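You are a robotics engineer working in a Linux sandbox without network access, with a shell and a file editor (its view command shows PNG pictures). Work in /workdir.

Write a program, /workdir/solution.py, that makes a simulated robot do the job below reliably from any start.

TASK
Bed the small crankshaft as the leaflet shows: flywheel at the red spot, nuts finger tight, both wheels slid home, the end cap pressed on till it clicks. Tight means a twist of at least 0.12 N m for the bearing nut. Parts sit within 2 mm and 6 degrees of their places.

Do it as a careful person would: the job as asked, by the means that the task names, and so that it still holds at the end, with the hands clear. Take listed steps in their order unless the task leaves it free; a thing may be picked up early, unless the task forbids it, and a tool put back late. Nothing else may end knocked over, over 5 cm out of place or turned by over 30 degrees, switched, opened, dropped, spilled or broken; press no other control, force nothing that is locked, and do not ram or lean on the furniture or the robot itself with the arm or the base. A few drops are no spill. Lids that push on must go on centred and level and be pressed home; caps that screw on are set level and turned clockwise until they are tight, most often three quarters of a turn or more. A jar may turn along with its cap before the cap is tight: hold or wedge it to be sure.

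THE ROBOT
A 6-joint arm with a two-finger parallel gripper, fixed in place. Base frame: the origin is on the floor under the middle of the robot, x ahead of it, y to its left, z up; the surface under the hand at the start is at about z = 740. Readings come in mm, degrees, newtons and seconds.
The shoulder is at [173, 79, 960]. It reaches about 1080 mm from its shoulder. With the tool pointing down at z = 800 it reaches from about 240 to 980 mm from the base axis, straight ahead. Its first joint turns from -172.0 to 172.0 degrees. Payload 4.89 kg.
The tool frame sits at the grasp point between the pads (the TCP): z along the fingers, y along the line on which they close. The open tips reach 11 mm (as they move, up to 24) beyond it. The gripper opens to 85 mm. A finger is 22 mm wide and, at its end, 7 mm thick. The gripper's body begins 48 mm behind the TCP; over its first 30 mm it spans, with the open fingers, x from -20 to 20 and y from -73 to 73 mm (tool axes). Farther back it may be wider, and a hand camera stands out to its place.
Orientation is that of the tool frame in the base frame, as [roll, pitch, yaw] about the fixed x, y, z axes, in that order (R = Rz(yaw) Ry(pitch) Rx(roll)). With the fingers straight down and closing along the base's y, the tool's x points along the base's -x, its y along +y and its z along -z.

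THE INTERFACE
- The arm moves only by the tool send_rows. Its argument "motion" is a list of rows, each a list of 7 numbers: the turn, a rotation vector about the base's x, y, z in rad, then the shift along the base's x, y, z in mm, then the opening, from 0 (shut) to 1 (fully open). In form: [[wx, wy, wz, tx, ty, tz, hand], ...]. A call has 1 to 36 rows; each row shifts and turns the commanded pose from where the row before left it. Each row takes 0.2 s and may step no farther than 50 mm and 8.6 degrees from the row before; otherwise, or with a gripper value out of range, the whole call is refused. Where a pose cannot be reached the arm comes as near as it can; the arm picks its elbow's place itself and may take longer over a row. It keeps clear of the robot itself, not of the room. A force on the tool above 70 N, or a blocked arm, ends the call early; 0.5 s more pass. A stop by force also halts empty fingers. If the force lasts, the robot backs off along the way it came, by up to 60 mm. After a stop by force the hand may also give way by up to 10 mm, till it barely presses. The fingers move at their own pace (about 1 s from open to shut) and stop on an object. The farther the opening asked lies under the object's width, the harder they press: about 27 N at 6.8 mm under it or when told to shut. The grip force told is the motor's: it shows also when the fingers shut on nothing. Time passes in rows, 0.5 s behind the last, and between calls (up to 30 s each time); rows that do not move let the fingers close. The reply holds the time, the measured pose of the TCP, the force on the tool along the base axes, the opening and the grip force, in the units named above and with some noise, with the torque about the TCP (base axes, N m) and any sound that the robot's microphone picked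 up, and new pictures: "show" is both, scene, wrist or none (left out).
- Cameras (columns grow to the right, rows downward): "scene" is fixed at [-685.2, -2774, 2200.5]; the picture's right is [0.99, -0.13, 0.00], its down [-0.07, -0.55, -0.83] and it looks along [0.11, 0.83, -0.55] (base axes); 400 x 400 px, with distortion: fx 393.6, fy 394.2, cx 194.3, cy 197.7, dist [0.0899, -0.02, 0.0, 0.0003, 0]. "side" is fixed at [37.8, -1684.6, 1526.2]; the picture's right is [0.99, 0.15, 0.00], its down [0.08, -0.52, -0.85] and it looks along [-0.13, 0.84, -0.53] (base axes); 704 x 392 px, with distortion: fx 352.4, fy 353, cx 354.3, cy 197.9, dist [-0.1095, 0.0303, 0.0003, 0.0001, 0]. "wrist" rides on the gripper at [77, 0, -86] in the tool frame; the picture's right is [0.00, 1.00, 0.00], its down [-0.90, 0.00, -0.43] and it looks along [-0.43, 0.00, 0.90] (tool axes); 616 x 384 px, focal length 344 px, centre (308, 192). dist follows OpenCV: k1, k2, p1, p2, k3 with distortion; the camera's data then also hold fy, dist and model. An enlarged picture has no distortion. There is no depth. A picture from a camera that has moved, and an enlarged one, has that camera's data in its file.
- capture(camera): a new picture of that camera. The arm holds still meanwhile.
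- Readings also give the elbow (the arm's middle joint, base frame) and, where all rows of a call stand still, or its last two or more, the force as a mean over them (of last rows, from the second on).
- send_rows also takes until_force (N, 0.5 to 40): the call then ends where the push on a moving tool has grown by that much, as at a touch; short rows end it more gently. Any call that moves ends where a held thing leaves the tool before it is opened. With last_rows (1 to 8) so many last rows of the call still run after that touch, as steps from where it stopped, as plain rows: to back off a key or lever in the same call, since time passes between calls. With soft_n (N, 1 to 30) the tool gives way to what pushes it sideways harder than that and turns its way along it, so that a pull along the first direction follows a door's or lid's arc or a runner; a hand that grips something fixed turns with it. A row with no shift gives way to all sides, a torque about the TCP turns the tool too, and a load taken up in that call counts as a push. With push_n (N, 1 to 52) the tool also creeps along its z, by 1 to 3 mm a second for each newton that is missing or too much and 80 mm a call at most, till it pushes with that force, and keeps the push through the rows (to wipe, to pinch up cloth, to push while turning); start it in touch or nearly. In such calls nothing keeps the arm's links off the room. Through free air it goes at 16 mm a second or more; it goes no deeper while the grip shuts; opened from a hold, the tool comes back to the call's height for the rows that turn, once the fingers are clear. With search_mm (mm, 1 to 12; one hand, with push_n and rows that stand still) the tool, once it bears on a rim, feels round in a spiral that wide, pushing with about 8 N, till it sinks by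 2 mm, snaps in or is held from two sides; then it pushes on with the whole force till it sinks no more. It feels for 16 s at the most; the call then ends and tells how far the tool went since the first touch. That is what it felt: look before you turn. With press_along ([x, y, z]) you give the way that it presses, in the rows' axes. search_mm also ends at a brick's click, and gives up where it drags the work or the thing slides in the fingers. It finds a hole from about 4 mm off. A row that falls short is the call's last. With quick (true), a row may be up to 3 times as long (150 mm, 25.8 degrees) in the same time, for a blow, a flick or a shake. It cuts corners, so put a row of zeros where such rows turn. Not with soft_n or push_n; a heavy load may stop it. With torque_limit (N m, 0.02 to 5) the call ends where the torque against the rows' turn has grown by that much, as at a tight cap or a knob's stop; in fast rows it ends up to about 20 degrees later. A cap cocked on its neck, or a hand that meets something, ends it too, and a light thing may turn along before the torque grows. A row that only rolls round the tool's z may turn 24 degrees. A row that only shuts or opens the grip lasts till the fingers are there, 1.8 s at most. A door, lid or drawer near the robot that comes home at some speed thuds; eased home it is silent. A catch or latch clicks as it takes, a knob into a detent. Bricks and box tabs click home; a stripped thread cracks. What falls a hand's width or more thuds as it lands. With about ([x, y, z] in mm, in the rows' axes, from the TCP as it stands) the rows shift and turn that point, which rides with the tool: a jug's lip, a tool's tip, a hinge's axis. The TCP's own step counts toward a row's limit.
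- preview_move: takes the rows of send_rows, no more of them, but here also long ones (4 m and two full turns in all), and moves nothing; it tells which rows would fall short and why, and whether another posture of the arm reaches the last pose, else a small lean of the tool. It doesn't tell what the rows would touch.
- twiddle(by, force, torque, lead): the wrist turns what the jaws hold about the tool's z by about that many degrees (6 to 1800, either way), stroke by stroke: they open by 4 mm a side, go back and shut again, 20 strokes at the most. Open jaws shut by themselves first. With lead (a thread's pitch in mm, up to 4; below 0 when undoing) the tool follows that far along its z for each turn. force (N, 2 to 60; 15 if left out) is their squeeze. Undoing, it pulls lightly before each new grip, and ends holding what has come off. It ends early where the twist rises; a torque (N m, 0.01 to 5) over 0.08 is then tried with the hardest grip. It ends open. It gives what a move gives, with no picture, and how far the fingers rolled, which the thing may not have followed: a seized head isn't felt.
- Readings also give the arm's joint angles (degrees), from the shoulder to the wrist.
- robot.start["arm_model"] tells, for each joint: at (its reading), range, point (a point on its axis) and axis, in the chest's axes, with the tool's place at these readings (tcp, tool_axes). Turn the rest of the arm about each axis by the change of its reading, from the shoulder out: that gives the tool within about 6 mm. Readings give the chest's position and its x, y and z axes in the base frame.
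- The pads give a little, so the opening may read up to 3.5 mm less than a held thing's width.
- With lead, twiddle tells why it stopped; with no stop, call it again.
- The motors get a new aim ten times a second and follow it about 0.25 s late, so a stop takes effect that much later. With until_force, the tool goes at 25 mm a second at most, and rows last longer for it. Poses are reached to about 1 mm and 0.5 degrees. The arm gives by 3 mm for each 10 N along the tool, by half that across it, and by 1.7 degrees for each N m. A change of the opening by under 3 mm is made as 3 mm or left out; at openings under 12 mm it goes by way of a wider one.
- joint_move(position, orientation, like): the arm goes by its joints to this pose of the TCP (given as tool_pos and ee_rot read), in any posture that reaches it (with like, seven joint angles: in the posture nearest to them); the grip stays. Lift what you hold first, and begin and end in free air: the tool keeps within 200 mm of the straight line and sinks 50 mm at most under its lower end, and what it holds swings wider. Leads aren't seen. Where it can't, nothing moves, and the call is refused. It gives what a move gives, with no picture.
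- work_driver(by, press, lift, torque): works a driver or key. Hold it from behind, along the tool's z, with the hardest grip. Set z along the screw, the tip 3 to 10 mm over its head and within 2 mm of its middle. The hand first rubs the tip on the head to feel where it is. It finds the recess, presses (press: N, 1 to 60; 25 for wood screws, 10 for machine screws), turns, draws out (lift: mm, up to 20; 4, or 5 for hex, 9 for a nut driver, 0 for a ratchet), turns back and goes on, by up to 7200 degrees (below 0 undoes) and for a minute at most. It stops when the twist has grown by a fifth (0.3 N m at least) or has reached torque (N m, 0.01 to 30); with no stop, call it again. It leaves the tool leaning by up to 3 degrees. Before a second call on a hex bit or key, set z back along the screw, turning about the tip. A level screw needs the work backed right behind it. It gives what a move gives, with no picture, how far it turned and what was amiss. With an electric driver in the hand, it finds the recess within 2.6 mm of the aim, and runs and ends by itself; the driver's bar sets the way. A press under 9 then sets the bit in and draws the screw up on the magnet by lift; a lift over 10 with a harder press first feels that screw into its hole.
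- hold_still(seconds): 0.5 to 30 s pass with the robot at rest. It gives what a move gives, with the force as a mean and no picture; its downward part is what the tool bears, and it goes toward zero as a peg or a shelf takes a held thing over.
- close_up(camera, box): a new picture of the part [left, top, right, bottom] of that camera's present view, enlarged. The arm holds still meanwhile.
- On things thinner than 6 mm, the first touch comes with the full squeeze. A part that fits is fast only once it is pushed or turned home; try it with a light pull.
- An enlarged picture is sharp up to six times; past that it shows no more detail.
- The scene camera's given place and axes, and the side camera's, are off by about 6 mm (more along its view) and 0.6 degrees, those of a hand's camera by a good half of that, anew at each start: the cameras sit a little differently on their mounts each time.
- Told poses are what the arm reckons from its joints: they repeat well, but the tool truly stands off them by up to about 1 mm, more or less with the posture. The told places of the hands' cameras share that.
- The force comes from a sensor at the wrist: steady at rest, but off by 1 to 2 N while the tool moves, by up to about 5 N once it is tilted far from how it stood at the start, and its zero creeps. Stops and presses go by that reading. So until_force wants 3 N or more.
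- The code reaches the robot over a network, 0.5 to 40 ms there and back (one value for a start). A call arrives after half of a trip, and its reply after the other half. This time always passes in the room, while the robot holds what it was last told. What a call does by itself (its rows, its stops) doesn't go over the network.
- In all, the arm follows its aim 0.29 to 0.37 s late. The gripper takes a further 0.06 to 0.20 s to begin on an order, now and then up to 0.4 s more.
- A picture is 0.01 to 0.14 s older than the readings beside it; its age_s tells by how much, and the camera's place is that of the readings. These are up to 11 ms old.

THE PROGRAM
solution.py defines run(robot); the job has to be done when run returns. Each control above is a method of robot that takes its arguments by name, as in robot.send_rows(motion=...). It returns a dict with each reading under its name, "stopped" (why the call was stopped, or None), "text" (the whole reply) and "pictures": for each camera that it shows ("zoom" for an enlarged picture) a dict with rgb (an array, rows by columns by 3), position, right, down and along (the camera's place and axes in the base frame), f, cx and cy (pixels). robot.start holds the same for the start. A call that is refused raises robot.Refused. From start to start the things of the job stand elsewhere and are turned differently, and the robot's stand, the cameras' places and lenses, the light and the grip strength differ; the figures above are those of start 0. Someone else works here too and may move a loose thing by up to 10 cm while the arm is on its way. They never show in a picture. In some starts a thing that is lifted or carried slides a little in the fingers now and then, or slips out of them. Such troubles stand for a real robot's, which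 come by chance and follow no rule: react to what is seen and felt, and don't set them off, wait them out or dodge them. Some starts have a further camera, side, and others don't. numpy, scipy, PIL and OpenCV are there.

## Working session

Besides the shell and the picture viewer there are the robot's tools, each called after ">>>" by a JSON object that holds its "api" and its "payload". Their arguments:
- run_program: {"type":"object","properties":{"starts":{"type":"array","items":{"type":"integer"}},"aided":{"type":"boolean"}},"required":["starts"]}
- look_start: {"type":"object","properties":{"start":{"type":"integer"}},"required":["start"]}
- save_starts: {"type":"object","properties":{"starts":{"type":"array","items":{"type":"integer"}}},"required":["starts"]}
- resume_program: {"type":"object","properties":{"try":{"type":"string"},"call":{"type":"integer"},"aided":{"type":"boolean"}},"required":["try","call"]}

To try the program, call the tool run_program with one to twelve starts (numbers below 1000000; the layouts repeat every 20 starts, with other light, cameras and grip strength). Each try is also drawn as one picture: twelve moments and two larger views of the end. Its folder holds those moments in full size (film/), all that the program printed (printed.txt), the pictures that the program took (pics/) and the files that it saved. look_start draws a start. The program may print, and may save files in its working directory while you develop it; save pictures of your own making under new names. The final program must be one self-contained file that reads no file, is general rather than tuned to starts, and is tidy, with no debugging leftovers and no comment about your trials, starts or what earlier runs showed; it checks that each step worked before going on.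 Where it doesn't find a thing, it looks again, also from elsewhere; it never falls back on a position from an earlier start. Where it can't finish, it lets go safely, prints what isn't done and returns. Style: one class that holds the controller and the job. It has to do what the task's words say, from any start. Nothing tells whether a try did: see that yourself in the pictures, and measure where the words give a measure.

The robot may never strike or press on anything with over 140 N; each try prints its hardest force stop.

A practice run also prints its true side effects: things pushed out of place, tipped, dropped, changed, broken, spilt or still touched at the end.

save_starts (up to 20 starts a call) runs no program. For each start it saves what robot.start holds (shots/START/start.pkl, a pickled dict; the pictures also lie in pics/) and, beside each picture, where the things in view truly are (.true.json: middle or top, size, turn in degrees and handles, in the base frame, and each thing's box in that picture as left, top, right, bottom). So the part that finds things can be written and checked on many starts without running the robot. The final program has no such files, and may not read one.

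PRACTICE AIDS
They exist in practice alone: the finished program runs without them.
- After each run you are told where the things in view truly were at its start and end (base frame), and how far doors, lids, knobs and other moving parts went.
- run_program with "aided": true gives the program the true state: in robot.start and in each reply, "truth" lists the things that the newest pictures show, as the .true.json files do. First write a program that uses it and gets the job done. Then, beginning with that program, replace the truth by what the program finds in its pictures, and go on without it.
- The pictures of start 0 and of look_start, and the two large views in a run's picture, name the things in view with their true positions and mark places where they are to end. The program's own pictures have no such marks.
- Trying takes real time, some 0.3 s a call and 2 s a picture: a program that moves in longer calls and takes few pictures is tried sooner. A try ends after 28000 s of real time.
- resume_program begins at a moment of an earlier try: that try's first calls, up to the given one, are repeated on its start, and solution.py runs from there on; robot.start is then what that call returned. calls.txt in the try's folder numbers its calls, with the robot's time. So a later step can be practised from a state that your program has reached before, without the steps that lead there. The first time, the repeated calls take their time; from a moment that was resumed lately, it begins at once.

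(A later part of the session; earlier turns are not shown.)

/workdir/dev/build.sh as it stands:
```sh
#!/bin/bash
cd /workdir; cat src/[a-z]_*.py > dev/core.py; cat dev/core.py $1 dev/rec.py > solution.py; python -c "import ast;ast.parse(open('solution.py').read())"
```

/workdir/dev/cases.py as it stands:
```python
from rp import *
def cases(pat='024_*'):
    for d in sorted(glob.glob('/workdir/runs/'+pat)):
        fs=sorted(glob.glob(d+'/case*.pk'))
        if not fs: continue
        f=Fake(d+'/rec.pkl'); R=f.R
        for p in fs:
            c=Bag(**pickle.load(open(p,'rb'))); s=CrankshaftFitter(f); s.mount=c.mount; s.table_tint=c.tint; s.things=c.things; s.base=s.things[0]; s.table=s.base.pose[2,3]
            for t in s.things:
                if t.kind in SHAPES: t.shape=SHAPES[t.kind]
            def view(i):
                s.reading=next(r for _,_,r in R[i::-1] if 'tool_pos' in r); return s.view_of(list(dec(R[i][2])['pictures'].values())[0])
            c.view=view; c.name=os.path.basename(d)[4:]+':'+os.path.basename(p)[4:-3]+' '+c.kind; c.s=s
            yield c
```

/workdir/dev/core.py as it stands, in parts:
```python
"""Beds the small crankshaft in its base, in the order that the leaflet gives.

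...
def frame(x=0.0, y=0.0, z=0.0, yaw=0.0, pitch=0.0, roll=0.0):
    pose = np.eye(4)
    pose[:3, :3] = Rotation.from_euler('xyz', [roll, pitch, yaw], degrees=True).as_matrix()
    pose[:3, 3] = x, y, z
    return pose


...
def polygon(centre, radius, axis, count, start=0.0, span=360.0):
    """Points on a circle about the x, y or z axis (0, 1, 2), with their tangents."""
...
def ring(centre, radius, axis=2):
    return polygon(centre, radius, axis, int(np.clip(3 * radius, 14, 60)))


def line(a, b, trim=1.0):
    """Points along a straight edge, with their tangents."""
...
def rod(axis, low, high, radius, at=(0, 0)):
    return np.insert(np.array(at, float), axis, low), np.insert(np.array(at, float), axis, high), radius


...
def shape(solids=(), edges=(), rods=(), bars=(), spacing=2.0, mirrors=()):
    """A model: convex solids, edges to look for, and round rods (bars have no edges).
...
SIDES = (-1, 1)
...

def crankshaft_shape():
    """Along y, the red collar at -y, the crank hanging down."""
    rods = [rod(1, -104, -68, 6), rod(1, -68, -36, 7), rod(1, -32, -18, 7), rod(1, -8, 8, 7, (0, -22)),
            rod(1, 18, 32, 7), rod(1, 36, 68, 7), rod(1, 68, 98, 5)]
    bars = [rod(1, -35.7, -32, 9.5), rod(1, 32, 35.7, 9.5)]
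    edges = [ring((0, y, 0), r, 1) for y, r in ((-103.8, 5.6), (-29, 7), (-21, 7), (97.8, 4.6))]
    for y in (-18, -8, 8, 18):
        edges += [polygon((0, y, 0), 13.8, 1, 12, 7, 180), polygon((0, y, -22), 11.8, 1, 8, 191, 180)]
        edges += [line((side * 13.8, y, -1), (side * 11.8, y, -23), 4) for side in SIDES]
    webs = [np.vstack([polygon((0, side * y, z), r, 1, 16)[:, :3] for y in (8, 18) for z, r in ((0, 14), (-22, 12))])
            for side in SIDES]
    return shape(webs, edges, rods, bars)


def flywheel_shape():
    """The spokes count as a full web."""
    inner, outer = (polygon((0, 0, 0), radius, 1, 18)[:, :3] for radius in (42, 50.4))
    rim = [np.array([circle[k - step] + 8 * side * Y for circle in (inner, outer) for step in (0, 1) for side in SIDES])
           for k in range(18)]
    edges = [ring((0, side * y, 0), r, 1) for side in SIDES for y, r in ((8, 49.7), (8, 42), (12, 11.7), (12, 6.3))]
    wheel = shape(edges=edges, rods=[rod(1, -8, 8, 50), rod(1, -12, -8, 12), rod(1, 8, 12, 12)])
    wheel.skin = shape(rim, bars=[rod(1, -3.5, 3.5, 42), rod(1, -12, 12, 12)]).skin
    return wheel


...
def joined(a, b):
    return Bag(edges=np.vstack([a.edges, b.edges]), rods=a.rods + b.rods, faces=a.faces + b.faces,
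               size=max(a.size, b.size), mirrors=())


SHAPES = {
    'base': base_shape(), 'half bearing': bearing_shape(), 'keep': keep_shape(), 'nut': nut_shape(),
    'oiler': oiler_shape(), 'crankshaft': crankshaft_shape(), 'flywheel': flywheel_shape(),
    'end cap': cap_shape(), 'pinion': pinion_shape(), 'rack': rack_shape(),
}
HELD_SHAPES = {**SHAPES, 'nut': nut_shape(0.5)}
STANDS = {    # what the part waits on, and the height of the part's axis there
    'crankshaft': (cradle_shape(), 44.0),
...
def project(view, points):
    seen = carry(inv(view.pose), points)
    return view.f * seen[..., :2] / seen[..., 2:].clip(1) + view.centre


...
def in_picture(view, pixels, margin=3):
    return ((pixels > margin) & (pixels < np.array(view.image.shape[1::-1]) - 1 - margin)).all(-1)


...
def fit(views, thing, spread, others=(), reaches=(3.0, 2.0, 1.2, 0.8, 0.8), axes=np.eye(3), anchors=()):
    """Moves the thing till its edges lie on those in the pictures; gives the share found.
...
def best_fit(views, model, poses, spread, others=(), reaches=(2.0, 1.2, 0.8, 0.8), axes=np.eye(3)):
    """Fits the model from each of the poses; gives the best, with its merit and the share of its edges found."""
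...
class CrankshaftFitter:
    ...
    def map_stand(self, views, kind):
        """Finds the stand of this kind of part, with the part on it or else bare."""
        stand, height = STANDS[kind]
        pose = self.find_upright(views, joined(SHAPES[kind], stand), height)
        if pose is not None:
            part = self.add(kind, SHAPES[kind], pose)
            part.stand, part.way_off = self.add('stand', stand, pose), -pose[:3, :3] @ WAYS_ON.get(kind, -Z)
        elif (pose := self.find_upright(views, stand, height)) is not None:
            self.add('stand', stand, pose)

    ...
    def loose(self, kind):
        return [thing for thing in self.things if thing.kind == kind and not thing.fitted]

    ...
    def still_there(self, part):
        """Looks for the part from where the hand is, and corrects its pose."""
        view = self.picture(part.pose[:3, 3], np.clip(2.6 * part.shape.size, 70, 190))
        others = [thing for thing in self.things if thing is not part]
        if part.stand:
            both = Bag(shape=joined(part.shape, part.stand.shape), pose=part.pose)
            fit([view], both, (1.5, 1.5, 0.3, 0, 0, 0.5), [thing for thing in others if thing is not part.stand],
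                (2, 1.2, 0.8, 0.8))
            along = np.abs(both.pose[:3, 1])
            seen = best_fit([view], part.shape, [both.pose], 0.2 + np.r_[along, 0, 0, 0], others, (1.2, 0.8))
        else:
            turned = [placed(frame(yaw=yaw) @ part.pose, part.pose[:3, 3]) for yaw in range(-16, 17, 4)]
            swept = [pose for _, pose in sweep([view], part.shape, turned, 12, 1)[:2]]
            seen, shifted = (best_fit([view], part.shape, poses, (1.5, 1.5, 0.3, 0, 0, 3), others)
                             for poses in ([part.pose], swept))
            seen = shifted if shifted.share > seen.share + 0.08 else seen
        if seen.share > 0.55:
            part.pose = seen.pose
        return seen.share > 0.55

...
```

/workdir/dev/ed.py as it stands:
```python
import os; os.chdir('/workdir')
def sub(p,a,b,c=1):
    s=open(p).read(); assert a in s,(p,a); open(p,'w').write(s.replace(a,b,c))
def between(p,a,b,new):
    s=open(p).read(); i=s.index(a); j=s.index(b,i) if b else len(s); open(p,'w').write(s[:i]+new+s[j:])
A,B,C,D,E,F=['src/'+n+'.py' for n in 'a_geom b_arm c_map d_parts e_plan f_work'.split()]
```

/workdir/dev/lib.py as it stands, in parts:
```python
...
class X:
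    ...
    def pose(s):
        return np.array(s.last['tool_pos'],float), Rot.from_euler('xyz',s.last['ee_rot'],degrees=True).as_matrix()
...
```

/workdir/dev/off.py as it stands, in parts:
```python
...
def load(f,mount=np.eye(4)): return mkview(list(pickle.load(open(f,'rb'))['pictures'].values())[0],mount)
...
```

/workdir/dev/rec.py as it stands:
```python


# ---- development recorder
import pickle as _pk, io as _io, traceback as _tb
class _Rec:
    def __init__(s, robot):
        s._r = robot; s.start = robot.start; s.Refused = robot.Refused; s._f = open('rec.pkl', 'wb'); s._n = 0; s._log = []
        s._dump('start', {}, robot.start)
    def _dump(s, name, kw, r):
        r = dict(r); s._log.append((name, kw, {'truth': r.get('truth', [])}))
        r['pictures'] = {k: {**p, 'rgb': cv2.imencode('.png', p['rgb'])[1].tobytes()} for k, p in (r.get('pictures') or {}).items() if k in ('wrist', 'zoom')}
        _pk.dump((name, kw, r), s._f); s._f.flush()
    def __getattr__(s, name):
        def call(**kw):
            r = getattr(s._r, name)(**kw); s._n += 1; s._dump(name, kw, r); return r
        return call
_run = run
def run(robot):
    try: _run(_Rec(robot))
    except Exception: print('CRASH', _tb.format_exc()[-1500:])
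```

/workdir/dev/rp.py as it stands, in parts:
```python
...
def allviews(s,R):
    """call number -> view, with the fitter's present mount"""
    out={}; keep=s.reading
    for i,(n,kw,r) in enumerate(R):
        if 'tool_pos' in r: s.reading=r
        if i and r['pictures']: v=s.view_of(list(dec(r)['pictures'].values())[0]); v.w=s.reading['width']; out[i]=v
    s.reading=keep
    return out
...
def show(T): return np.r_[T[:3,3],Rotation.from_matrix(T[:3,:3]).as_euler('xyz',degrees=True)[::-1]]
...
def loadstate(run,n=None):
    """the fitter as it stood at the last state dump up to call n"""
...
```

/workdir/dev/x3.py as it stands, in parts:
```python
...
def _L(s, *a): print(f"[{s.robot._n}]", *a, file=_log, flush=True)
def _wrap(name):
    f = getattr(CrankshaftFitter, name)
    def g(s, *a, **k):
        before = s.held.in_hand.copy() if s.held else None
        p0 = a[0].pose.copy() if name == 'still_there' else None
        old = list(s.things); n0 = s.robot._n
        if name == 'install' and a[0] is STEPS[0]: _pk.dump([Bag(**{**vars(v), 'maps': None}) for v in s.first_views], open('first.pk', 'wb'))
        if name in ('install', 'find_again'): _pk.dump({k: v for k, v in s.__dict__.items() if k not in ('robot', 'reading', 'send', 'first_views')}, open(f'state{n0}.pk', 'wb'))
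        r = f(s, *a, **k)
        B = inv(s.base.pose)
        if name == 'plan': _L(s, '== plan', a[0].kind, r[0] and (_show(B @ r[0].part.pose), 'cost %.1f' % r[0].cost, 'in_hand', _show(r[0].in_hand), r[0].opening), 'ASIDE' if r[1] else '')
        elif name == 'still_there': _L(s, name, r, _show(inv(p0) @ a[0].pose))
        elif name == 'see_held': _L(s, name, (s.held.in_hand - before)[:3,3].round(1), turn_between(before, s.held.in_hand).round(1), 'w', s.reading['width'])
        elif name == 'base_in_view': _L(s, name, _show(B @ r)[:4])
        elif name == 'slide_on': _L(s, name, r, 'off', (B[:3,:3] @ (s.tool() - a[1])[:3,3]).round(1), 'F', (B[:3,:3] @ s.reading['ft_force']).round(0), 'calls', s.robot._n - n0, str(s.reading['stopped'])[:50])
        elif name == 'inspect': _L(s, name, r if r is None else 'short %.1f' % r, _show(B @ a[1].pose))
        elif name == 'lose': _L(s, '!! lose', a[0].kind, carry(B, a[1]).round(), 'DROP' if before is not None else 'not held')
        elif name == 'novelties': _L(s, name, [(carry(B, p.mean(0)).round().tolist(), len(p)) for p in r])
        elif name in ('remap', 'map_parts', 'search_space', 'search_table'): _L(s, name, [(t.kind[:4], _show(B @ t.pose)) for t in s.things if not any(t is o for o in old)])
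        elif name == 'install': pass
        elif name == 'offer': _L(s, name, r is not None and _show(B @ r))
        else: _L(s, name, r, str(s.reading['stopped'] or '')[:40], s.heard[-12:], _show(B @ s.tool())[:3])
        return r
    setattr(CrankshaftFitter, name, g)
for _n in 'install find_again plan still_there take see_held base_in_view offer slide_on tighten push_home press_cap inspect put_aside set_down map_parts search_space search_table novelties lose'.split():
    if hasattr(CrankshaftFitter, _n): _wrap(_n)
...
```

```bash
cd /workdir/dev; cat > t44.py <<'E'
exec(open('rp.py').read())
import re
for k in range(112,124):
    run=f'027_start{k}'
    L=open(f'../runs/{run}/log.txt').read().split('\n')
    i=[j for j,l in enumerate(L) if 'plan crankshaft' in l][0]
    n0=int(L[i][1:L[i].index(']')]); n=int(L[i+1][1:L[i+1].index(']')])
    s=loadstate(run,n0); V=allviews(s,s.f.R[:n+1]); v=V[n]
    part=s.loose('crankshaft')[0]; others=[t for t in s.things if t is not part]
    both=Bag(shape=joined(part.shape,part.stand.shape),pose=part.pose)
    sb=fit([v],both,(1.5,1.5,.3,0,0,.5),[t for t in others if t is not part.stand],(2,1.2,.8,.8))
    al=np.abs(both.pose[:3,1])
    a=best_fit([v],part.shape,[both.pose],0.2+np.r_[al,0,0,0],others,(1.2,.8))
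    b=best_fit([v],part.shape,[both.pose@frame(pitch=r) for r in range(-12,13,4)],(.2,1.2,.2,.2,2,.2),others,(1.2,.8),axes=both.pose)
    F=pickle.load(open(f'../runs/{run}/first.pk','rb'))
    near=sorted((w for w in F if in_picture(w,project(w,part.pose[:3,3]),25)),key=lambda w:norm(w.pose[:3,3]-part.pose[:3,3]))[:3]
    t=Bag(shape=both.shape,pose=part.pose); s0=fit(near,t,(3,3,.3,0,0,1),[s.base])
    print(k,'survey %.2f both %.2f plain %.2f rolled %.2f'%(s0,sb,a.share,b.share),show(inv(both.pose)@a.pose).round(1),show(inv(both.pose)@b.pose).round(1))
E
python t44.py
```

```text
112 survey 0.72 both 0.63 plain 0.68 rolled 0.84 [ 0.1  0.1 -0.   0.   0.   0. ] [ 0.2 -0.  -0.1  0.   9.5 -0.1]
113 survey 0.77 both 0.61 plain 0.65 rolled 0.88 [ 0.2  0.1 -0.   0.1  0.   0. ] [ 0.2 -0.1 -0.2  0.1  8.8 -0.1]
114 survey 0.72 both 0.64 plain 0.69 rolled 0.89 [ 0.1  0.2 -0.   0.   0.   0. ] [ 0.1 -0.  -0.2  0.   9.1 -0.1]
115 survey 0.72 both 0.56 plain 0.63 rolled 0.87 [ 0.6  0.1 -0.  -0.   0.1  0. ] [ 0.8 -0.  -0.2  0.1  9.4 -0.1]
116 survey 0.72 both 0.62 plain 0.64 rolled 0.82 [ 0.3  0.1 -0.   0.2  0.   0. ] [ 0.4 -0.1 -0.1  0.2  9.  -0.1]
117 survey 0.73 both 0.62 plain 0.66 rolled 0.85 [ 0.2  0.  -0.   0.1  0.   0. ] [ 0.2 -0.1 -0.1  0.1 10.3 -0.1]
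118 survey 0.68 both 0.51 plain 0.54 rolled 0.71 [ 0.4  0.1 -0.  -0.1  0.   0. ] [ 0.5 -0.1 -0.1 -0.1 10.8 -0.1]
119 survey 0.71 both 0.58 plain 0.55 rolled 0.81 [ 0.3  0.2 -0.  -0.   0.1  0.1] [ 0.6 -0.  -0.2 -0.2  9.  -0.1]
120 survey 0.74 both 0.68 plain 0.71 rolled 0.90 [ 0.1  0.1 -0.  -0.   0.   0. ] [ 0.1 -0.1 -0.2 -0.   8.6 -0.1]
121 survey 0.73 both 0.63 plain 0.70 rolled 0.87 [ 0.1  0.  -0.   0.   0.   0. ] [ 0.1 -0.1 -0.2  0.   9.1 -0.1]
122 survey 0.69 both 0.62 plain 0.67 rolled 0.87 [ 0.3  0.1 -0.   0.2  0.   0. ] [ 0.3 -0.1 -0.1  0.1  8.2 -0.1]
123 survey 0.72 both 0.60 plain 0.61 rolled 0.74 [ 0.4  0.1 -0.   0.2  0.   0. ] [ 0.4 -0.1 -0.2  0.1  9.3 -0.2]
```

```bash
cd /workdir/dev; cat > /tmp/e.py <<'E'
exec(open('ed.py').read())
between(A,"def crankshaft_shape():","def flywheel_shape",'''def crankshaft_shape(any_roll=False):
    """Along y, the red collar at -y, the crank hanging down. With any_roll, only what is round the axis has edges."""
    rods = [rod(1, -104, -68, 6), rod(1, -68, -36, 7), rod(1, -32, -18, 7),
            rod(1, 18, 32, 7), rod(1, 36, 68, 7), rod(1, 68, 98, 5)]
    bars = [rod(1, -35.7, -32, 9.5), rod(1, 32, 35.7, 9.5)]
    (bars if any_roll else rods).append(rod(1, -8, 8, 7, (0, -22)))
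    edges = [ring((0, y, 0), r, 1) for y, r in ((-103.8, 5.6), (-29, 7), (-21, 7), (97.8, 4.6))]
    for y in (-18, -8, 8, 18):
        edges.append(polygon((0, y, 0), 13.8, 1, 12, 7, 180))
        if not any_roll:
            edges.append(polygon((0, y, -22), 11.8, 1, 8, 191, 180))
            edges += [line((side * 13.8, y, -1), (side * 11.8, y, -23), 4) for side in SIDES]
    webs = [np.vstack([polygon((0, side * y, z), r, 1, 16)[:, :3] for y in (8, 18) for z, r in ((0, 14), (-22, 12))])
            for side in SIDES]
    return shape(webs, edges, rods, bars)


''')
sub(A,"STANDS = {    #","WAITING_SHAPES = {**SHAPES, 'crankshaft': crankshaft_shape(any_roll=True)}\nSTANDS = {    #")
sub(C,"joined(SHAPES[kind], stand)","joined(WAITING_SHAPES[kind], stand)")
sub(F,'''            both = Bag(shape=joined(part.shape, part.stand.shape), pose=part.pose)
''','''            model = WAITING_SHAPES[part.kind]
            both = Bag(shape=joined(model, part.stand.shape), pose=part.pose)
''')
sub(F,"seen = best_fit([view], part.shape, [both.pose], 0.2","seen = best_fit([view], model, [both.pose], 0.2")
E
python /tmp/e.py; sed -i 's/joined(part.shape,part.stand.shape)/joined(WAITING_SHAPES["crankshaft"],part.stand.shape)/; s/a=best_fit(\[v\],part.shape/a=best_fit([v],WAITING_SHAPES["crankshaft"]/' t44.py; python t44.py
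```

```text
112 survey 0.76 both 0.75 plain 0.87 rolled 0.85 [ 0.1  0.1 -0.   0.   0.  -0. ] [ 0.1 -0.1 -0.1 -0.   9.5 -0.1]
113 survey 0.77 both 0.74 plain 0.88 rolled 0.88 [ 0.1  0.1 -0.   0.   0.   0. ] [ 0.1 -0.1 -0.2  0.   8.9 -0.1]
114 survey 0.74 both 0.74 plain 0.86 rolled 0.88 [ 0.1  0.2 -0.   0.  -0.   0. ] [ 0.1 -0.  -0.2 -0.   9.  -0.1]
115 survey 0.75 both 0.74 plain 0.86 rolled 0.89 [ 0.3  0.1 -0.   0.2 -0.   0. ] [ 0.4 -0.1 -0.2  0.2  8.6 -0.1]
116 survey 0.76 both 0.72 plain 0.87 rolled 0.86 [ 0.1  0.1 -0.   0.1 -0.   0. ] [ 0.1 -0.1 -0.1  0.1  8.  -0.1]
117 survey 0.73 both 0.72 plain 0.87 rolled 0.87 [ 0.1  0.  -0.   0.  -0.   0. ] [ 0.1 -0.1 -0.1  0.  10.3 -0.1]
118 survey 0.70 both 0.65 plain 0.75 rolled 0.73 [ 0.2  0.1 -0.  -0.   0.   0. ] [ 0.3 -0.1 -0.1 -0.  11.1 -0.1]
119 survey 0.76 both 0.73 plain 0.85 rolled 0.88 [ 0.2  0.1 -0.  -0.1  0.   0. ] [ 0.3 -0.1 -0.1 -0.1  9.1 -0.1]
120 survey 0.76 both 0.78 plain 0.92 rolled 0.90 [ 0.1  0.1 -0.  -0.   0.   0. ] [ 0.1 -0.1 -0.2 -0.   8.7 -0.1]
121 survey 0.72 both 0.76 plain 0.89 rolled 0.88 [ 0.1  0.  -0.   0.   0.   0. ] [ 0.1 -0.1 -0.1 -0.   9.  -0.1]
122 survey 0.72 both 0.74 plain 0.87 rolled 0.86 [ 0.1  0.1 -0.   0.1  0.   0. ] [ 0.1 -0.1 -0.1  0.1  8.3 -0.1]
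123 survey 0.75 both 0.69 plain 0.79 rolled 0.79 [ 0.2  0.1 -0.   0.1  0.   0. ] [ 0.2 -0.1 -0.2  0.   8.4 -0.2]
```

```bash
cd /workdir/dev; diff x3.py x36.py; cat pics.py; cat calls.py; cat t29.py | head -40
```

```text
46a47,75
> 
> 
> # ---- dev: drop parts on purpose during the real job
> _KINDS = {'flywheel': .8, 'end cap': .8, 'pinion': .8, 'crankshaft': .6, 'keep': .25, 'oiler': .3, 'nut': .15, 'half bearing': .15}
> def run(robot):
>     s = CrankshaftFitter(robot); rng = np.random.default_rng(int(robot.start['pictures']['wrist']['rgb'].sum()))
>     send, take, install = s.send, CrankshaftFitter.take, CrankshaftFitter.install; left = [None]; due = [False]
>     def dsend(rows, **o):
>         if s.held and left[0] is not None and not o:
>             k = left[0]; left[0] -= len(rows)
>             if k < len(rows):
>                 w = min(85, s.held.width + 14) / 85; left[0] = None; k = max(k, 0)
>                 rows = rows[:k] + [r[:6] + [w] for r in rows[k:k + 3]] + [[0.0] * 6 + [w]] * 3
>                 send(rows, **o); send([[0.0] * 6 + [0.0]]); return 'dropped'
>         elif s.held: left[0] = None
>         return send(rows, **o)
>     def dtake(s, grip):
>         if due[0]: left[0] = int(rng.integers(2, 15)); due[0] = False
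>         return take(s, grip)
>     def dinstall(s, step):
>         due[0] = rng.random() < _KINDS[step.kind]; left[0] = None
>         try: install(s, step)
>         except RuntimeError as e:
>             print('FAIL', robot._n, e); _L(s, 'FAIL', e)
>             if step.kind in ('crankshaft', 'half bearing', 'keep'): raise
>             s.set_down()
>     s.send = dsend; CrankshaftFitter.take = dtake; CrankshaftFitter.install = dinstall
>     try: s.work()
>     finally: _report(s)
from rp import *
ims=[]
for a in sys.argv[2:]:
    run,ns=a.split(':'); R=recs(run)
    for n in ns.split(','):
        im=list(dec(R[int(n)][2])['pictures'].values())[0]['rgb'].copy(); im=cv2.resize(im,(616,384)); cv2.putText(im,f'{run} {n}',(5,15),0,.5,(0,255,255)); ims.append(im)
sheet(ims,'/workdir/dev/a.png',int(sys.argv[1]))
from rp import *
R=recs(sys.argv[1])
for i in range(int(sys.argv[2]),int(sys.argv[3])+1):
    n,kw,r=R[i]
    m=np.array(kw['motion']) if 'motion' in kw else None
    print(i,n,'' if m is None else f"{len(m)}r sum{m[:,3:6].sum(0).round(1)} turn{np.degrees(m[:,:3].sum(0)).round()} h{m[-1,6]*85:.0f}",{k:v for k,v in kw.items() if k not in('motion','camera')} or '',*(r.get(k) for k in('tool_pos','ft_force','width','gripper_force','heard','stopped') if r.get(k) is not None))
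from cases import *
res={**pickle.load(open('res0.pk','rb')),**pickle.load(open('res1.pk','rb'))}
for k,c in enumerate(cases()):
    if k%2!=int(sys.argv[1]) or c.name not in res: continue
    s=c.s; s.things=[t for t in s.things if t.kind!='unknown' and (t.kind!=c.kind or t.fitted)]
    s.free_spots=[carry(s.base.pose,(x,y,0)) for x in range(-300,200,24) for y in range(-440,520,24)]
    p=s.add(c.kind,SHAPES[c.kind],res[c.name]); t0=time.time()
    step=[x for x in STEPS if x.kind==c.kind][sum(t.fitted and t.kind==c.kind for t in s.things)]
    g,aside=s.plan(step); B=inv(s.base.pose)
    print(c.name,'%.0fs'%(time.time()-t0),show(B@p.pose).round(),g and ('cost %.1f'%g.cost,g.width,g.opening,'lean %.0f'%lean_of(p.pose@inv(g.in_hand)),show(g.in_hand).round(),(B[:3,:3]@g.way_out).round()),'ASIDE' if aside else '',flush=True)
```

```bash
cd /workdir/dev; python - <<'E'
for f in ('x3.py','x36.py'):
    s=open(f).read()
    s=s.replace("def _wrap(name):","""_SH = []; _bf = best_fit; _fit = fit; _FS = []
def best_fit(*a, **k):
    r = _bf(*a, **k); _SH.append(round(float(r.share), 2)); return r
def fit(*a, **k):
    r = _fit(*a, **k); _FS.append(round(float(r), 2)); return r
def _wrap(name):""")
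    s=s.replace("old = list(s.things); n0 = s.robot._n","old = list(s.things); n0 = s.robot._n; h0 = len(_SH); f0 = len(_FS)")
    s=s.replace("        B = inv(s.base.pose)\n","""        if name in ('base_in', 'calibrate', 'find_upright'): _L(s, 'SH', name, r is not None, sorted(_FS[f0:])[::-1][:3]); return r
        if name in ('still_there', 'inspect', 'see_held', 'play_of_keep'): _L(s, 'SH', name, (a[-1].kind if name in ('still_there', 'inspect') else s.held.kind).replace(' ', '_'), _SH[h0:])
        B = inv(s.base.pose)
""")
    s=s.replace("        elif name == 'install': pass","        elif name == 'install': pass\n        elif name == 'play_of_keep': _L(s, name, (B[:3,:3] @ r).round(2))")
    s=s.replace("'install find_again","'base_in calibrate find_upright play_of_keep install find_again")
    open(f,'w').write(s)
E
cd ..; bash dev/build.sh dev/x36.py; rm -rf /tmp/src_028; cp -r src /tmp/src_028
```

```text
(no output)
```

>>> {"api": "run_program", "payload": {"starts": [124,125,126,127,128,129,130,131]}}

```text
start 124: the program ran to its end; ended at 2192 s after 826 calls; force stops 0; side effects: none; picture: runs/028_start124/film.png
truly, at the start (base frame, mm): 
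truly, at the end (base frame, mm): small crankshaft middle [609.0, -94.0, 805.0], turned 180.0 degrees; half bearing middle [610.0, -140.0, 806.0], turned -90.0 degrees; half bearing middle [610.0, -40.0, 824.0], turned -90.0 degrees; bearing keep middle [610.0, -140.0, 838.0], turned 180.0 degrees; wick oiler middle [610.0, -140.0, 848.0], turned 142.0 degrees; half bearing middle [610.0, -40.0, 806.0], turned 90.0 degrees; half bearing middle [610.0, -140.0, 824.0], turned -90.0 degrees; bearing keep middle [610.0, -40.0, 838.0], turned 0.0 degrees; wick oiler middle [610.0, -40.0, 848.0], turned 125.0 degrees; flywheel middle [610.0, -171.0, 814.0], turned 0.0 degrees; road pinion middle [610.0, -11.0, 814.0], turned 180.0 degrees; bearing nut middle [583.0, -140.0, 848.0], turned 56.0 degrees; bearing nut middle [637.0, -40.0, 848.0], turned 176.0 degrees; bearing nut middle [583.0, -40.0, 848.0], turned 107.0 degrees; bearing nut middle [637.0, -140.0, 848.0], turned 48.0 degrees; leaflet middle [958.0, -80.0, 873.0], turned -91.0 degrees
The crankshaft is bedded, with all parts on.
drops 5 moved 2 plans 27 offerF 5 slideF 2

start 125: the program ran to its end; ended at 494 s after 225 calls; force stops 0; side effects: none; picture: runs/028_start125/film.png
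truly, at the start (base frame, mm): 
truly, at the end (base frame, mm): 
FAIL 224 no crankshaft could be found and picked up
Stopped: no crankshaft could be found and picked up. Not fitted: 1 x crankshaft, 2 x half bearing, 2 x keep, 4 x nut, 2 x oiler, 1 x flywheel, 1 x end cap, 1 x pinion
drops 2 moved 2 plans 7 offerF 1 slideF 0

start 126: the program ran to its end; ended at 1780 s after 677 calls; force stops 0; side effects: none; picture: runs/028_start126/film.png
truly, at the start (base frame, mm): 
truly, at the end (base frame, mm): small crankshaft middle [561.0, -144.0, 805.0], turned 0.0 degrees; half bearing middle [560.0, -190.0, 806.0], turned -90.0 degrees; half bearing middle [560.0, -90.0, 824.0], turned -90.0 degrees; bearing keep middle [560.0, -190.0, 838.0], turned 0.0 degrees; wick oiler middle [560.0, -90.0, 848.0], turned 51.0 degrees; half bearing middle [560.0, -90.0, 806.0], turned 90.0 degrees; half bearing middle [560.0, -190.0, 824.0], turned -90.0 degrees; bearing keep middle [560.0, -90.0, 838.0], turned 0.0 degrees; wick oiler middle [560.0, -190.0, 848.0], turned -65.0 degrees; flywheel middle [560.0, -221.0, 814.0], turned 3.0 degrees; road pinion middle [560.0, -61.0, 814.0], turned -2.0 degrees; bearing nut middle [533.0, -90.0, 848.0], turned 164.0 degrees; bearing nut middle [587.0, -90.0, 848.0], turned -67.0 degrees; bearing nut middle [587.0, -190.0, 848.0], turned -136.0 degrees; bearing nut middle [533.0, -190.0, 848.0], turned -128.0 degrees; end cap middle [560.0, -244.0, 815.0], turned 180.0 degrees
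The crankshaft is bedded, with all parts on.
drops 6 moved 0 plans 25 offerF 5 slideF 1

start 127: the program ran to its end; ended at 1746 s after 641 calls; force stops 0; side effects: none; picture: runs/028_start127/film.png
truly, at the start (base frame, mm): small crankshaft middle [780.0, -193.0, 774.0], turned -180.0 degrees; half bearing middle [967.0, 104.0, 749.0], turned -147.0 degrees; half bearing middle [619.0, -25.0, 749.0], turned -60.0 degrees; bearing keep middle [778.0, 62.0, 745.0], turned 46.0 degrees; half bearing middle [400.0, 30.0, 749.0], turned 122.0 degrees; half bearing middle [635.0, 73.0, 749.0], turned -123.0 degrees; bearing keep middle [713.0, 213.0, 745.0], turned -87.0 degrees; wick oiler middle [661.0, 21.0, 754.0], turned 74.0 degrees; flywheel middle [665.0, -414.0, 801.0], turned 90.0 degrees; road pinion middle [790.0, 135.0, 784.0], turned -90.0 degrees; bearing nut middle [815.0, -8.0, 745.0], turned 140.0 degrees; bearing nut middle [834.0, -186.0, 745.0], turned -53.0 degrees; bearing nut middle [782.0, -411.0, 745.0], turned -85.0 degrees; end cap middle [795.0, -402.0, 784.0], turned 90.0 degrees
truly, at the end (base frame, mm): small crankshaft middle [660.0, -194.0, 805.0], turned 0.0 degrees; half bearing middle [660.0, -139.0, 806.0], turned -90.0 degrees; half bearing middle [660.0, -139.0, 824.0], turned -90.0 degrees; bearing keep middle [660.0, -140.0, 838.0], turned 0.0 degrees; wick oiler middle [660.0, -240.0, 848.0], turned -63.0 degrees; half bearing middle [660.0, -240.0, 806.0], turned 90.0 degrees; half bearing middle [660.0, -240.0, 824.0], turned -90.0 degrees; bearing keep middle [660.0, -240.0, 838.0], turned 180.0 degrees; wick oiler middle [660.0, -140.0, 848.0], turned 112.0 degrees; flywheel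 middle [660.0, -270.0, 814.0], turned -2.0 degrees; road pinion middle [660.0, -111.0, 814.0], turned -180.0 degrees; bearing nut middle [687.0, -140.0, 848.0], turned 115.0 degrees; bearing nut middle [633.0, -240.0, 848.0], turned -66.0 degrees; bearing nut middle [687.0, -240.0, 848.0], turned -134.0 degrees; bearing nut middle [633.0, -140.0, 848.0], turned 166.0 degrees; end cap middle [660.0, -293.0, 815.0], turned 0.0 degrees
The crankshaft is bedded, with all parts on.
drops 7 moved 0 plans 23 offerF 5 slideF 0

start 128: the program ran to its end; ended at 1923 s after 737 calls; force stops 0; side effects: none; picture: runs/028_start128/film.png
truly, at the start (base frame, mm): 
truly, at the end (base frame, mm): small crankshaft middle [611.0, -144.0, 805.0], turned 0.0 degrees; half bearing middle [610.0, -190.0, 806.0], turned 90.0 degrees; half bearing middle [610.0, -190.0, 824.0], turned -90.0 degrees; bearing keep middle [610.0, -190.0, 838.0], turned 0.0 degrees; wick oiler middle [610.0, -90.0, 848.0], turned -162.0 degrees; half bearing middle [610.0, -89.0, 806.0], turned -90.0 degrees; half bearing middle [610.0, -89.0, 824.0], turned -90.0 degrees; bearing keep middle [610.0, -90.0, 838.0], turned 0.0 degrees; wick oiler middle [610.0, -190.0, 848.0], turned 154.0 degrees; flywheel middle [610.0, -220.0, 814.0], turned 12.0 degrees; road pinion middle [610.0, -60.0, 814.0], turned -1.0 degrees; bearing nut middle [637.0, -90.0, 848.0], turned 56.0 degrees; bearing nut middle [583.0, -190.0, 848.0], turned 48.0 degrees; bearing nut middle [742.0, -130.0, 750.0], turned 148.0 degrees; bearing nut middle [637.0, -190.0, 848.0], turned 48.0 degrees; leaflet middle [949.0, -140.0, 873.0], turned -90.0 degrees
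FAIL 515 no nut could be found and picked up
The crankshaft is bedded, with all parts on.
drops 6 moved 2 plans 27 offerF 3 slideF 0

start 129: the program ran to its end; ended at 3350 s after 1364 calls; force stops 0; side effects: none; picture: runs/028_start129/film.png
truly, at the start (base frame, mm): small crankshaft middle [591.0, -511.0, 774.0], turned 135.0 degrees; half bearing middle [734.0, -367.0, 749.0], turned -119.0 degrees; bearing keep middle [833.0, -81.0, 745.0], turned -129.0 degrees; half bearing middle [801.0, -228.0, 749.0], turned 179.0 degrees; half bearing middle [563.0, -255.0, 749.0], turned -135.0 degrees; bearing keep middle [857.0, -150.0, 745.0], turned 62.0 degrees; wick oiler middle [501.0, -337.0, 754.0], turned -18.0 degrees; flywheel middle [354.0, -587.0, 801.0], turned 45.0 degrees; bearing nut middle [710.0, -482.0, 745.0], turned 39.0 degrees; bearing nut middle [664.0, -387.0, 745.0], turned 26.0 degrees
truly, at the end (base frame, mm): small crankshaft middle [505.0, -426.0, 805.0], turned 135.0 degrees; half bearing middle [545.0, -389.0, 824.0], turned 45.0 degrees; half bearing middle [473.0, -460.0, 824.0], turned -135.0 degrees; bearing keep middle [544.0, -389.0, 838.0], turned -45.0 degrees; wick oiler middle [474.0, -459.0, 848.0], turned 176.0 degrees; half bearing middle [473.0, -460.0, 806.0], turned -135.0 degrees; half bearing middle [544.0, -389.0, 806.0], turned -135.0 degrees; bearing keep middle [474.0, -459.0, 838.0], turned -45.0 degrees; wick oiler middle [544.0, -389.0, 848.0], turned -17.0 degrees; flywheel middle [452.0, -481.0, 814.0], turned 96.0 degrees; road pinion middle [565.0, -368.0, 814.0], turned -45.0 degrees; bearing nut middle [455.0, -441.0, 848.0], turned 8.0 degrees; bearing nut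 middle [493.0, -479.0, 848.0], turned -120.0 degrees; bearing nut middle [563.0, -408.0, 848.0], turned -52.0 degrees; bearing nut middle [433.0, -653.0, 745.0], turned 8.0 degrees; leaflet middle [748.0, -664.0, 873.0], turned -135.0 degrees
FAIL 1082 no nut could be found and picked up
The crankshaft is bedded, with all parts on.
drops 6 moved 17 plans 50 offerF 6 slideF 0

start 130: the program ran to its end; ended at 1717 s after 629 calls; force stops 0; side effects: none; picture: runs/028_start130/film.png
truly, at the start (base frame, mm): 
truly, at the end (base frame, mm): small crankshaft middle [499.0, 366.0, 805.0], turned 45.0 degrees; half bearing middle [531.0, 332.0, 806.0], turned 135.0 degrees; half bearing middle [531.0, 332.0, 824.0], turned -45.0 degrees; bearing keep middle [530.0, 332.0, 838.0], turned -135.0 degrees; wick oiler middle [459.0, 403.0, 848.0], turned -71.0 degrees; half bearing middle [459.0, 403.0, 806.0], turned 135.0 degrees; half bearing middle [460.0, 404.0, 824.0], turned -45.0 degrees; bearing keep middle [459.0, 403.0, 838.0], turned -135.0 degrees; wick oiler middle [530.0, 332.0, 848.0], turned 98.0 degrees; flywheel middle [552.0, 311.0, 814.0], turned 45.0 degrees; road pinion middle [439.0, 424.0, 814.0], turned 45.0 degrees; bearing nut middle [511.0, 313.0, 848.0], turned 37.0 degrees; bearing nut middle [479.0, 422.0, 848.0], turned -144.0 degrees; bearing nut middle [441.0, 384.0, 848.0], turned -92.0 degrees; bearing nut middle [549.0, 351.0, 848.0], turned 150.0 degrees; end cap middle [568.0, 294.0, 814.0], turned -135.0 degrees
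The crankshaft is bedded, with all parts on.
drops 5 moved 0 plans 22 offerF 4 slideF 1

start 131: the program ran to its end; ended at 1834 s after 643 calls; force stops 0; side effects: none; picture: runs/028_start131/film.png
truly, at the start (base frame, mm): small crankshaft middle [730.0, 7.0, 774.0], turned 180.0 degrees; half bearing middle [800.0, 234.0, 749.0], turned -171.0 degrees; half bearing middle [637.0, 171.0, 749.0], turned -65.0 degrees; bearing keep middle [703.0, 357.0, 745.0], turned 177.0 degrees; wick oiler middle [696.0, 249.0, 754.0], turned -87.0 degrees; half bearing middle [581.0, 263.0, 749.0], turned 127.0 degrees; half bearing middle [522.0, 209.0, 749.0], turned -90.0 degrees; bearing keep middle [458.0, 385.0, 745.0], turned -174.0 degrees; wick oiler middle [676.0, 216.0, 754.0], turned -8.0 degrees; flywheel middle [615.0, -214.0, 801.0], turned 90.0 degrees; road pinion middle [740.0, 335.0, 784.0], turned -90.0 degrees; bearing nut middle [714.0, 186.0, 745.0], turned -45.0 degrees; bearing nut middle [815.0, 139.0, 745.0], turned -112.0 degrees; bearing nut middle [736.0, -154.0, 745.0], turned -137.0 degrees; bearing nut middle [721.0, -220.0, 745.0], turned 85.0 degrees; end cap middle [745.0, -202.0, 784.0], turned 90.0 degrees
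truly, at the end (base frame, mm): small crankshaft middle [608.0, 6.0, 805.0], turned 180.0 degrees; half bearing middle [610.0, 60.0, 806.0], turned -90.0 degrees; half bearing middle [610.0, 60.0, 824.0], turned -90.0 degrees; bearing keep middle [610.0, 60.0, 838.0], turned 179.0 degrees; wick oiler middle [610.0, -40.0, 848.0], turned -117.0 degrees; half bearing middle [610.0, -40.0, 806.0], turned 90.0 degrees; half bearing middle [610.0, -40.0, 824.0], turned -90.0 degrees; bearing keep middle [610.0, -40.0, 838.0], turned -180.0 degrees; wick oiler middle [610.0, 60.0, 848.0], turned 7.0 degrees; flywheel middle [610.0, -70.0, 814.0], turned 54.0 degrees; road pinion middle [610.0, 89.0, 814.0], turned 0.0 degrees; bearing nut middle [583.0, -40.0, 848.0], turned -64.0 degrees; bearing nut middle [637.0, 60.0, 848.0], turned -124.0 degrees; bearing nut middle [637.0, -40.0, 848.0], turned -133.0 degrees; bearing nut middle [583.0, 60.0, 848.0], turned 47.0 degrees; leaflet middle [949.0, 10.0, 873.0], turned -90.0 degrees
The crankshaft is bedded, with all parts on.
drops 5 moved 1 plans 25 offerF 3 slideF 0
```

```bash
cd /workdir; grep -v "SH \|search_space \[\]\|map_parts \[\]" runs/028_start125/log.txt | sed -n '/plan crank/,$p' | cut -c1-220; echo; grep -v "SH \|search_space \[\]\|map_parts \[\]" runs/028_start128/log.txt | awk -F'[][]' '$2>380 && $2<520' | cut -c1-260 | tail -22
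```

```text
[127] == plan crankshaft ([120.5, -0.1, 43.9, -0.2, -0.0, -0.0], 'cost 0.4', 'in_hand', [0.0, 0.0, 14.4, 90.0, 0.0, -180.0], 40) 
[131] still_there True [0.3, 0.5, -0.2, 0.3, -0.0, 0.0]
[135] take None   [121.2, -0.6, 93.6]
[138] !! lose crankshaft [ 60.  -0. 194.] DROP
[139] offer False
[158] novelties [([80.0, 23.0, 54.0], 5348), ([72.0, -114.0, 118.0], 45)]
[167] search_space [('cran', [87.0, 26.0, 21.8, 17.1, 66.4, 14.5])]
[167] search_table [('cran', [87.0, 26.0, 21.8, 17.1, 66.4, 14.5])]
[167] find_again None   [40.0, -46.3, 187.2]
[167] == plan crankshaft None 
[167] !! lose crankshaft [87. 26. 22.] not held
[186] novelties [([79.0, 24.0, 53.0], 5193), ([71.0, -113.0, 120.0], 29)]
[194] search_space [('cran', [87.1, 26.2, 21.6, 17.2, 66.7, 14.6])]
[194] map_parts [('unkn', [-351.0, -299.0, 0.0, -0.0, -0.0, -0.0])]
[194] search_table [('cran', [87.1, 26.2, 21.6, 17.2, 66.7, 14.6]), ('unkn', [-351.0, -299.0, 0.0, -0.0, -0.0, -0.0])]
[194] find_again None   [39.7, -45.3, 187.7]
[194] == plan crankshaft None 
[194] !! lose crankshaft [87. 26. 22.] not held
[215] novelties [([80.0, 23.0, 52.0], 5189), ([71.0, -113.0, 118.0], 32)]
[224] search_space [('cran', [87.1, 26.0, 21.7, 17.3, 67.2, 14.7])]
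[224] search_table [('cran', [87.1, 26.0, 21.7, 17.3, 67.2, 14.7])]
[224] find_again None   [40.0, -46.3, 186.8]
[224] == plan crankshaft None 
[224] FAIL no crankshaft could be found and picked up
[224] set_down None   [40.0, -46.3, 186.8]

[429] base_in_view [-0.6, 0.1, 0.1, 0.1]
[429] offer [26.2, -49.8, 135.6, 150.1, -0.0, 180.0]
[433] slide_on True off [0.1 0.2 1.5] F [-5.  1.  8.] calls 4 None
[439] base_in_view [-0.5, -0.4, -0.3, -0.0]
[439] inspect short 0.2 [27.0, -50.0, 108.7, 48.2, -0.2, -1.0]
[439] tighten 0.0   [-7.6, -28.1, 207.9]
[439] == plan nut None 
[439] !! lose nut [132.  10.  10.] not held
[458] novelties [([-24.0, 2.0, 54.0], 1415), ([82.0, -33.0, 109.0], 25), ([105.0, -13.0, 26.0], 87), ([108.0, 36.0, 43.0], 16), ([137.0, 10.0, 13.0], 21)]
[466] search_space [('nut', [105.9, -46.9, 50.2, 3.8, -39.0, 78.9])]
[466] search_table []
[472] find_again None   [-25.6, 90.9, 207.0]
[472] == plan nut None 
[493] novelties [([-24.0, 1.0, 55.0], 1428), ([84.0, 33.0, 99.0], 22), ([105.0, -9.0, 30.0], 60), ([107.0, 38.0, 34.0], 32), ([136.0, 8.0, 15.0], 36)]
[515] search_space [('nut', [131.6, 10.0, 9.8, 148.9, 1.1, 178.9])]
[515] search_table [('nut', [131.6, 10.0, 9.8, 148.9, 1.1, 178.9])]
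[515] find_again None   [102.5, 30.0, 113.8]
[515] == plan nut None 
[515] FAIL no nut could be found and picked up
[515] set_down None   [102.5, 30.0, 113.8]
[515] == plan oiler ([165.0, 159.4, 14.0, 0.0, -0.0, -0.0], 'cost 0.0', 'in_hand', [0.0, 0.0, 23.1, 165.0, 0.0, 180.0], 27) 
[518] still_there True [0.2, 0.2, -0.1, 0.0, -0.0, 0.0]
```

```bash
cd /workdir; grep -v "search_space \[\]\|map_parts \[\]\|novelties" runs/028_start129/log.txt | awk -F'[][]' '$2>440 && $2<720' | cut -c1-200 | head -60
```

```text
[454] search_space [('keep', [-43.0, 324.3, 25.7, -42.1, 0.3, 104.3])]
[454] search_table [('keep', [-43.0, 324.3, 25.7, -42.1, 0.3, 104.3])]
[454] find_again None   [-65.3, 284.2, 131.0]
[454] == plan keep ([-43.0, 324.3, 25.7, -42.1, 0.3, 104.3], 'cost 12.1', 'in_hand', [-0.0, -0.0, 10.1, -90.0, -0.0, -30.7], 85) 
[459] SH still_there keep [0.36, 0.32]
[459] still_there False [0.0, -0.0, -0.0, -0.0, 0.0, -0.0]
[459] !! lose keep [-43. 324.  26.] not held
[459] take None   [-11.7, 357.9, 72.4]
[486] search_space [('keep', [-42.9, 324.7, 24.1, -42.1, 0.4, -75.9])]
[486] search_table [('keep', [-42.9, 324.7, 24.1, -42.1, 0.4, -75.9])]
[486] find_again None   [-66.1, 285.4, 131.5]
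[486] == plan keep ([-42.9, 324.7, 24.1, -42.1, 0.4, -75.9], 'cost 13.6', 'in_hand', [-0.0, 0.0, 10.1, -90.0, -0.0, 149.1], 85) 
[491] SH still_there keep [0.31, 0.39]
[491] still_there False [0.0, 0.0, 0.0, -0.0, 0.0, -0.0]
[491] !! lose keep [-43. 325.  24.] not held
[491] take None   [-11.8, 358.8, 71.0]
[519] search_space [('keep', [-42.7, 324.9, 23.4, -42.0, 0.4, -75.6])]
[519] search_table [('keep', [-42.7, 324.9, 23.4, -42.0, 0.4, -75.6])]
[519] find_again None   [-66.0, 285.0, 130.5]
[519] == plan keep ([-42.7, 324.9, 23.4, -42.0, 0.4, -75.6], 'cost 15.1', 'in_hand', [0.0, 0.0, 10.1, -90.0, -0.0, 149.4], 85) 
[524] SH still_there keep [0.32, 0.39]
[524] still_there False [0.0, 0.0, 0.0, -0.0, 0.0, -0.0]
[524] !! lose keep [-43. 325.  23.] not held
[524] take None   [-11.8, 359.6, 69.2]
[550] search_space [('keep', [-42.9, 324.6, 23.8, 137.9, -0.4, -104.6])]
[550] search_table [('keep', [-42.9, 324.6, 23.8, 137.9, -0.4, -104.6])]
[550] find_again None   [-66.4, 283.8, 131.3]
[550] == plan keep ([-42.9, 324.6, 23.8, 137.9, -0.4, -104.6], 'cost 16.6', 'in_hand', [0.0, 0.0, 10.1, 90.0, 0.0, 30.4], 85) 
[556] SH still_there keep [0.27, 0.42]
[556] still_there False [0.0, 0.0, 0.0, 0.0, 0.0, 0.0]
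[556] !! lose keep [-43. 325.  24.] not held
[556] take None   [-12.0, 358.7, 69.7]
[582] search_space [('keep', [-42.9, 324.4, 23.6, 138.8, -1.0, -101.5])]
[582] search_table [('keep', [-42.9, 324.4, 23.6, 138.8, -1.0, -101.5])]
[582] find_again None   [-66.7, 284.6, 131.8]
[582] == plan keep ([-42.9, 324.4, 23.6, 138.8, -1.0, -101.5], 'cost 19.4', 'in_hand', [2.8, 0.0, 12.9, 90.0, -0.0, 33.5], 85) ASIDE
[588] SH still_there keep [0.46, 0.43]
[588] still_there False [0.0, 0.0, 0.0, 0.0, 0.0, 0.0]
[588] !! lose keep [-43. 324.  24.] not held
[588] take None   [-9.4, 362.0, 69.6]
[614] search_space [('keep', [-43.0, 324.9, 23.8, -41.9, 0.4, 104.4])]
[614] search_table [('keep', [-43.0, 324.9, 23.8, -41.9, 0.4, 104.4])]
[614] find_again None   [-66.1, 284.1, 131.0]
[614] == plan keep ([-43.0, 324.9, 23.8, -41.9, 0.4, 104.4], 'cost 19.6', 'in_hand', [0.0, 0.0, 10.1, -90.0, -0.0, -30.6], 85) 
[620] SH still_there keep [0.27, 0.36]
[620] still_there False [0.0, 0.0, 0.0, 0.0, 0.0, 0.0]
[620] !! lose keep [-43. 325.  24.] not held
[620] take None   [-11.9, 359.1, 69.5]
[646] search_space [('keep', [-43.1, 324.4, 25.7, 138.2, -1.1, -104.1])]
[646] search_table [('keep', [-43.1, 324.4, 25.7, 138.2, -1.1, -104.1])]
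[646] find_again None   [-67.1, 285.3, 130.3]
[646] == plan keep ([-43.1, 324.4, 25.7, 138.2, -1.1, -104.1], 'cost 21.1', 'in_hand', [-0.0, 0.0, 10.1, 90.0, 0.0, 30.9], 85) 
[651] SH still_there keep [0.33, 0.36]
[651] still_there False [0.0, 0.0, 0.0, -0.0, 0.0, -0.0]
[651] !! lose keep [-43. 324.  26.] not held
[651] take None   [-11.8, 357.6, 71.3]
[676] search_space [('keep', [-43.1, 324.4, 25.9, 138.2, -0.7, -104.5])]
[676] search_table [('keep', [-43.1, 324.4, 25.9, 138.2, -0.7, -104.5])]
[676] find_again None   [-66.2, 283.8, 131.5]
[676] == plan keep ([-43.1, 324.4, 25.9, 138.2, -0.7, -104.5], 'cost 22.6', 'in_hand', [-0.0, 0.0, 10.1, 90.0, 0.0, 30.5], 85) 
```

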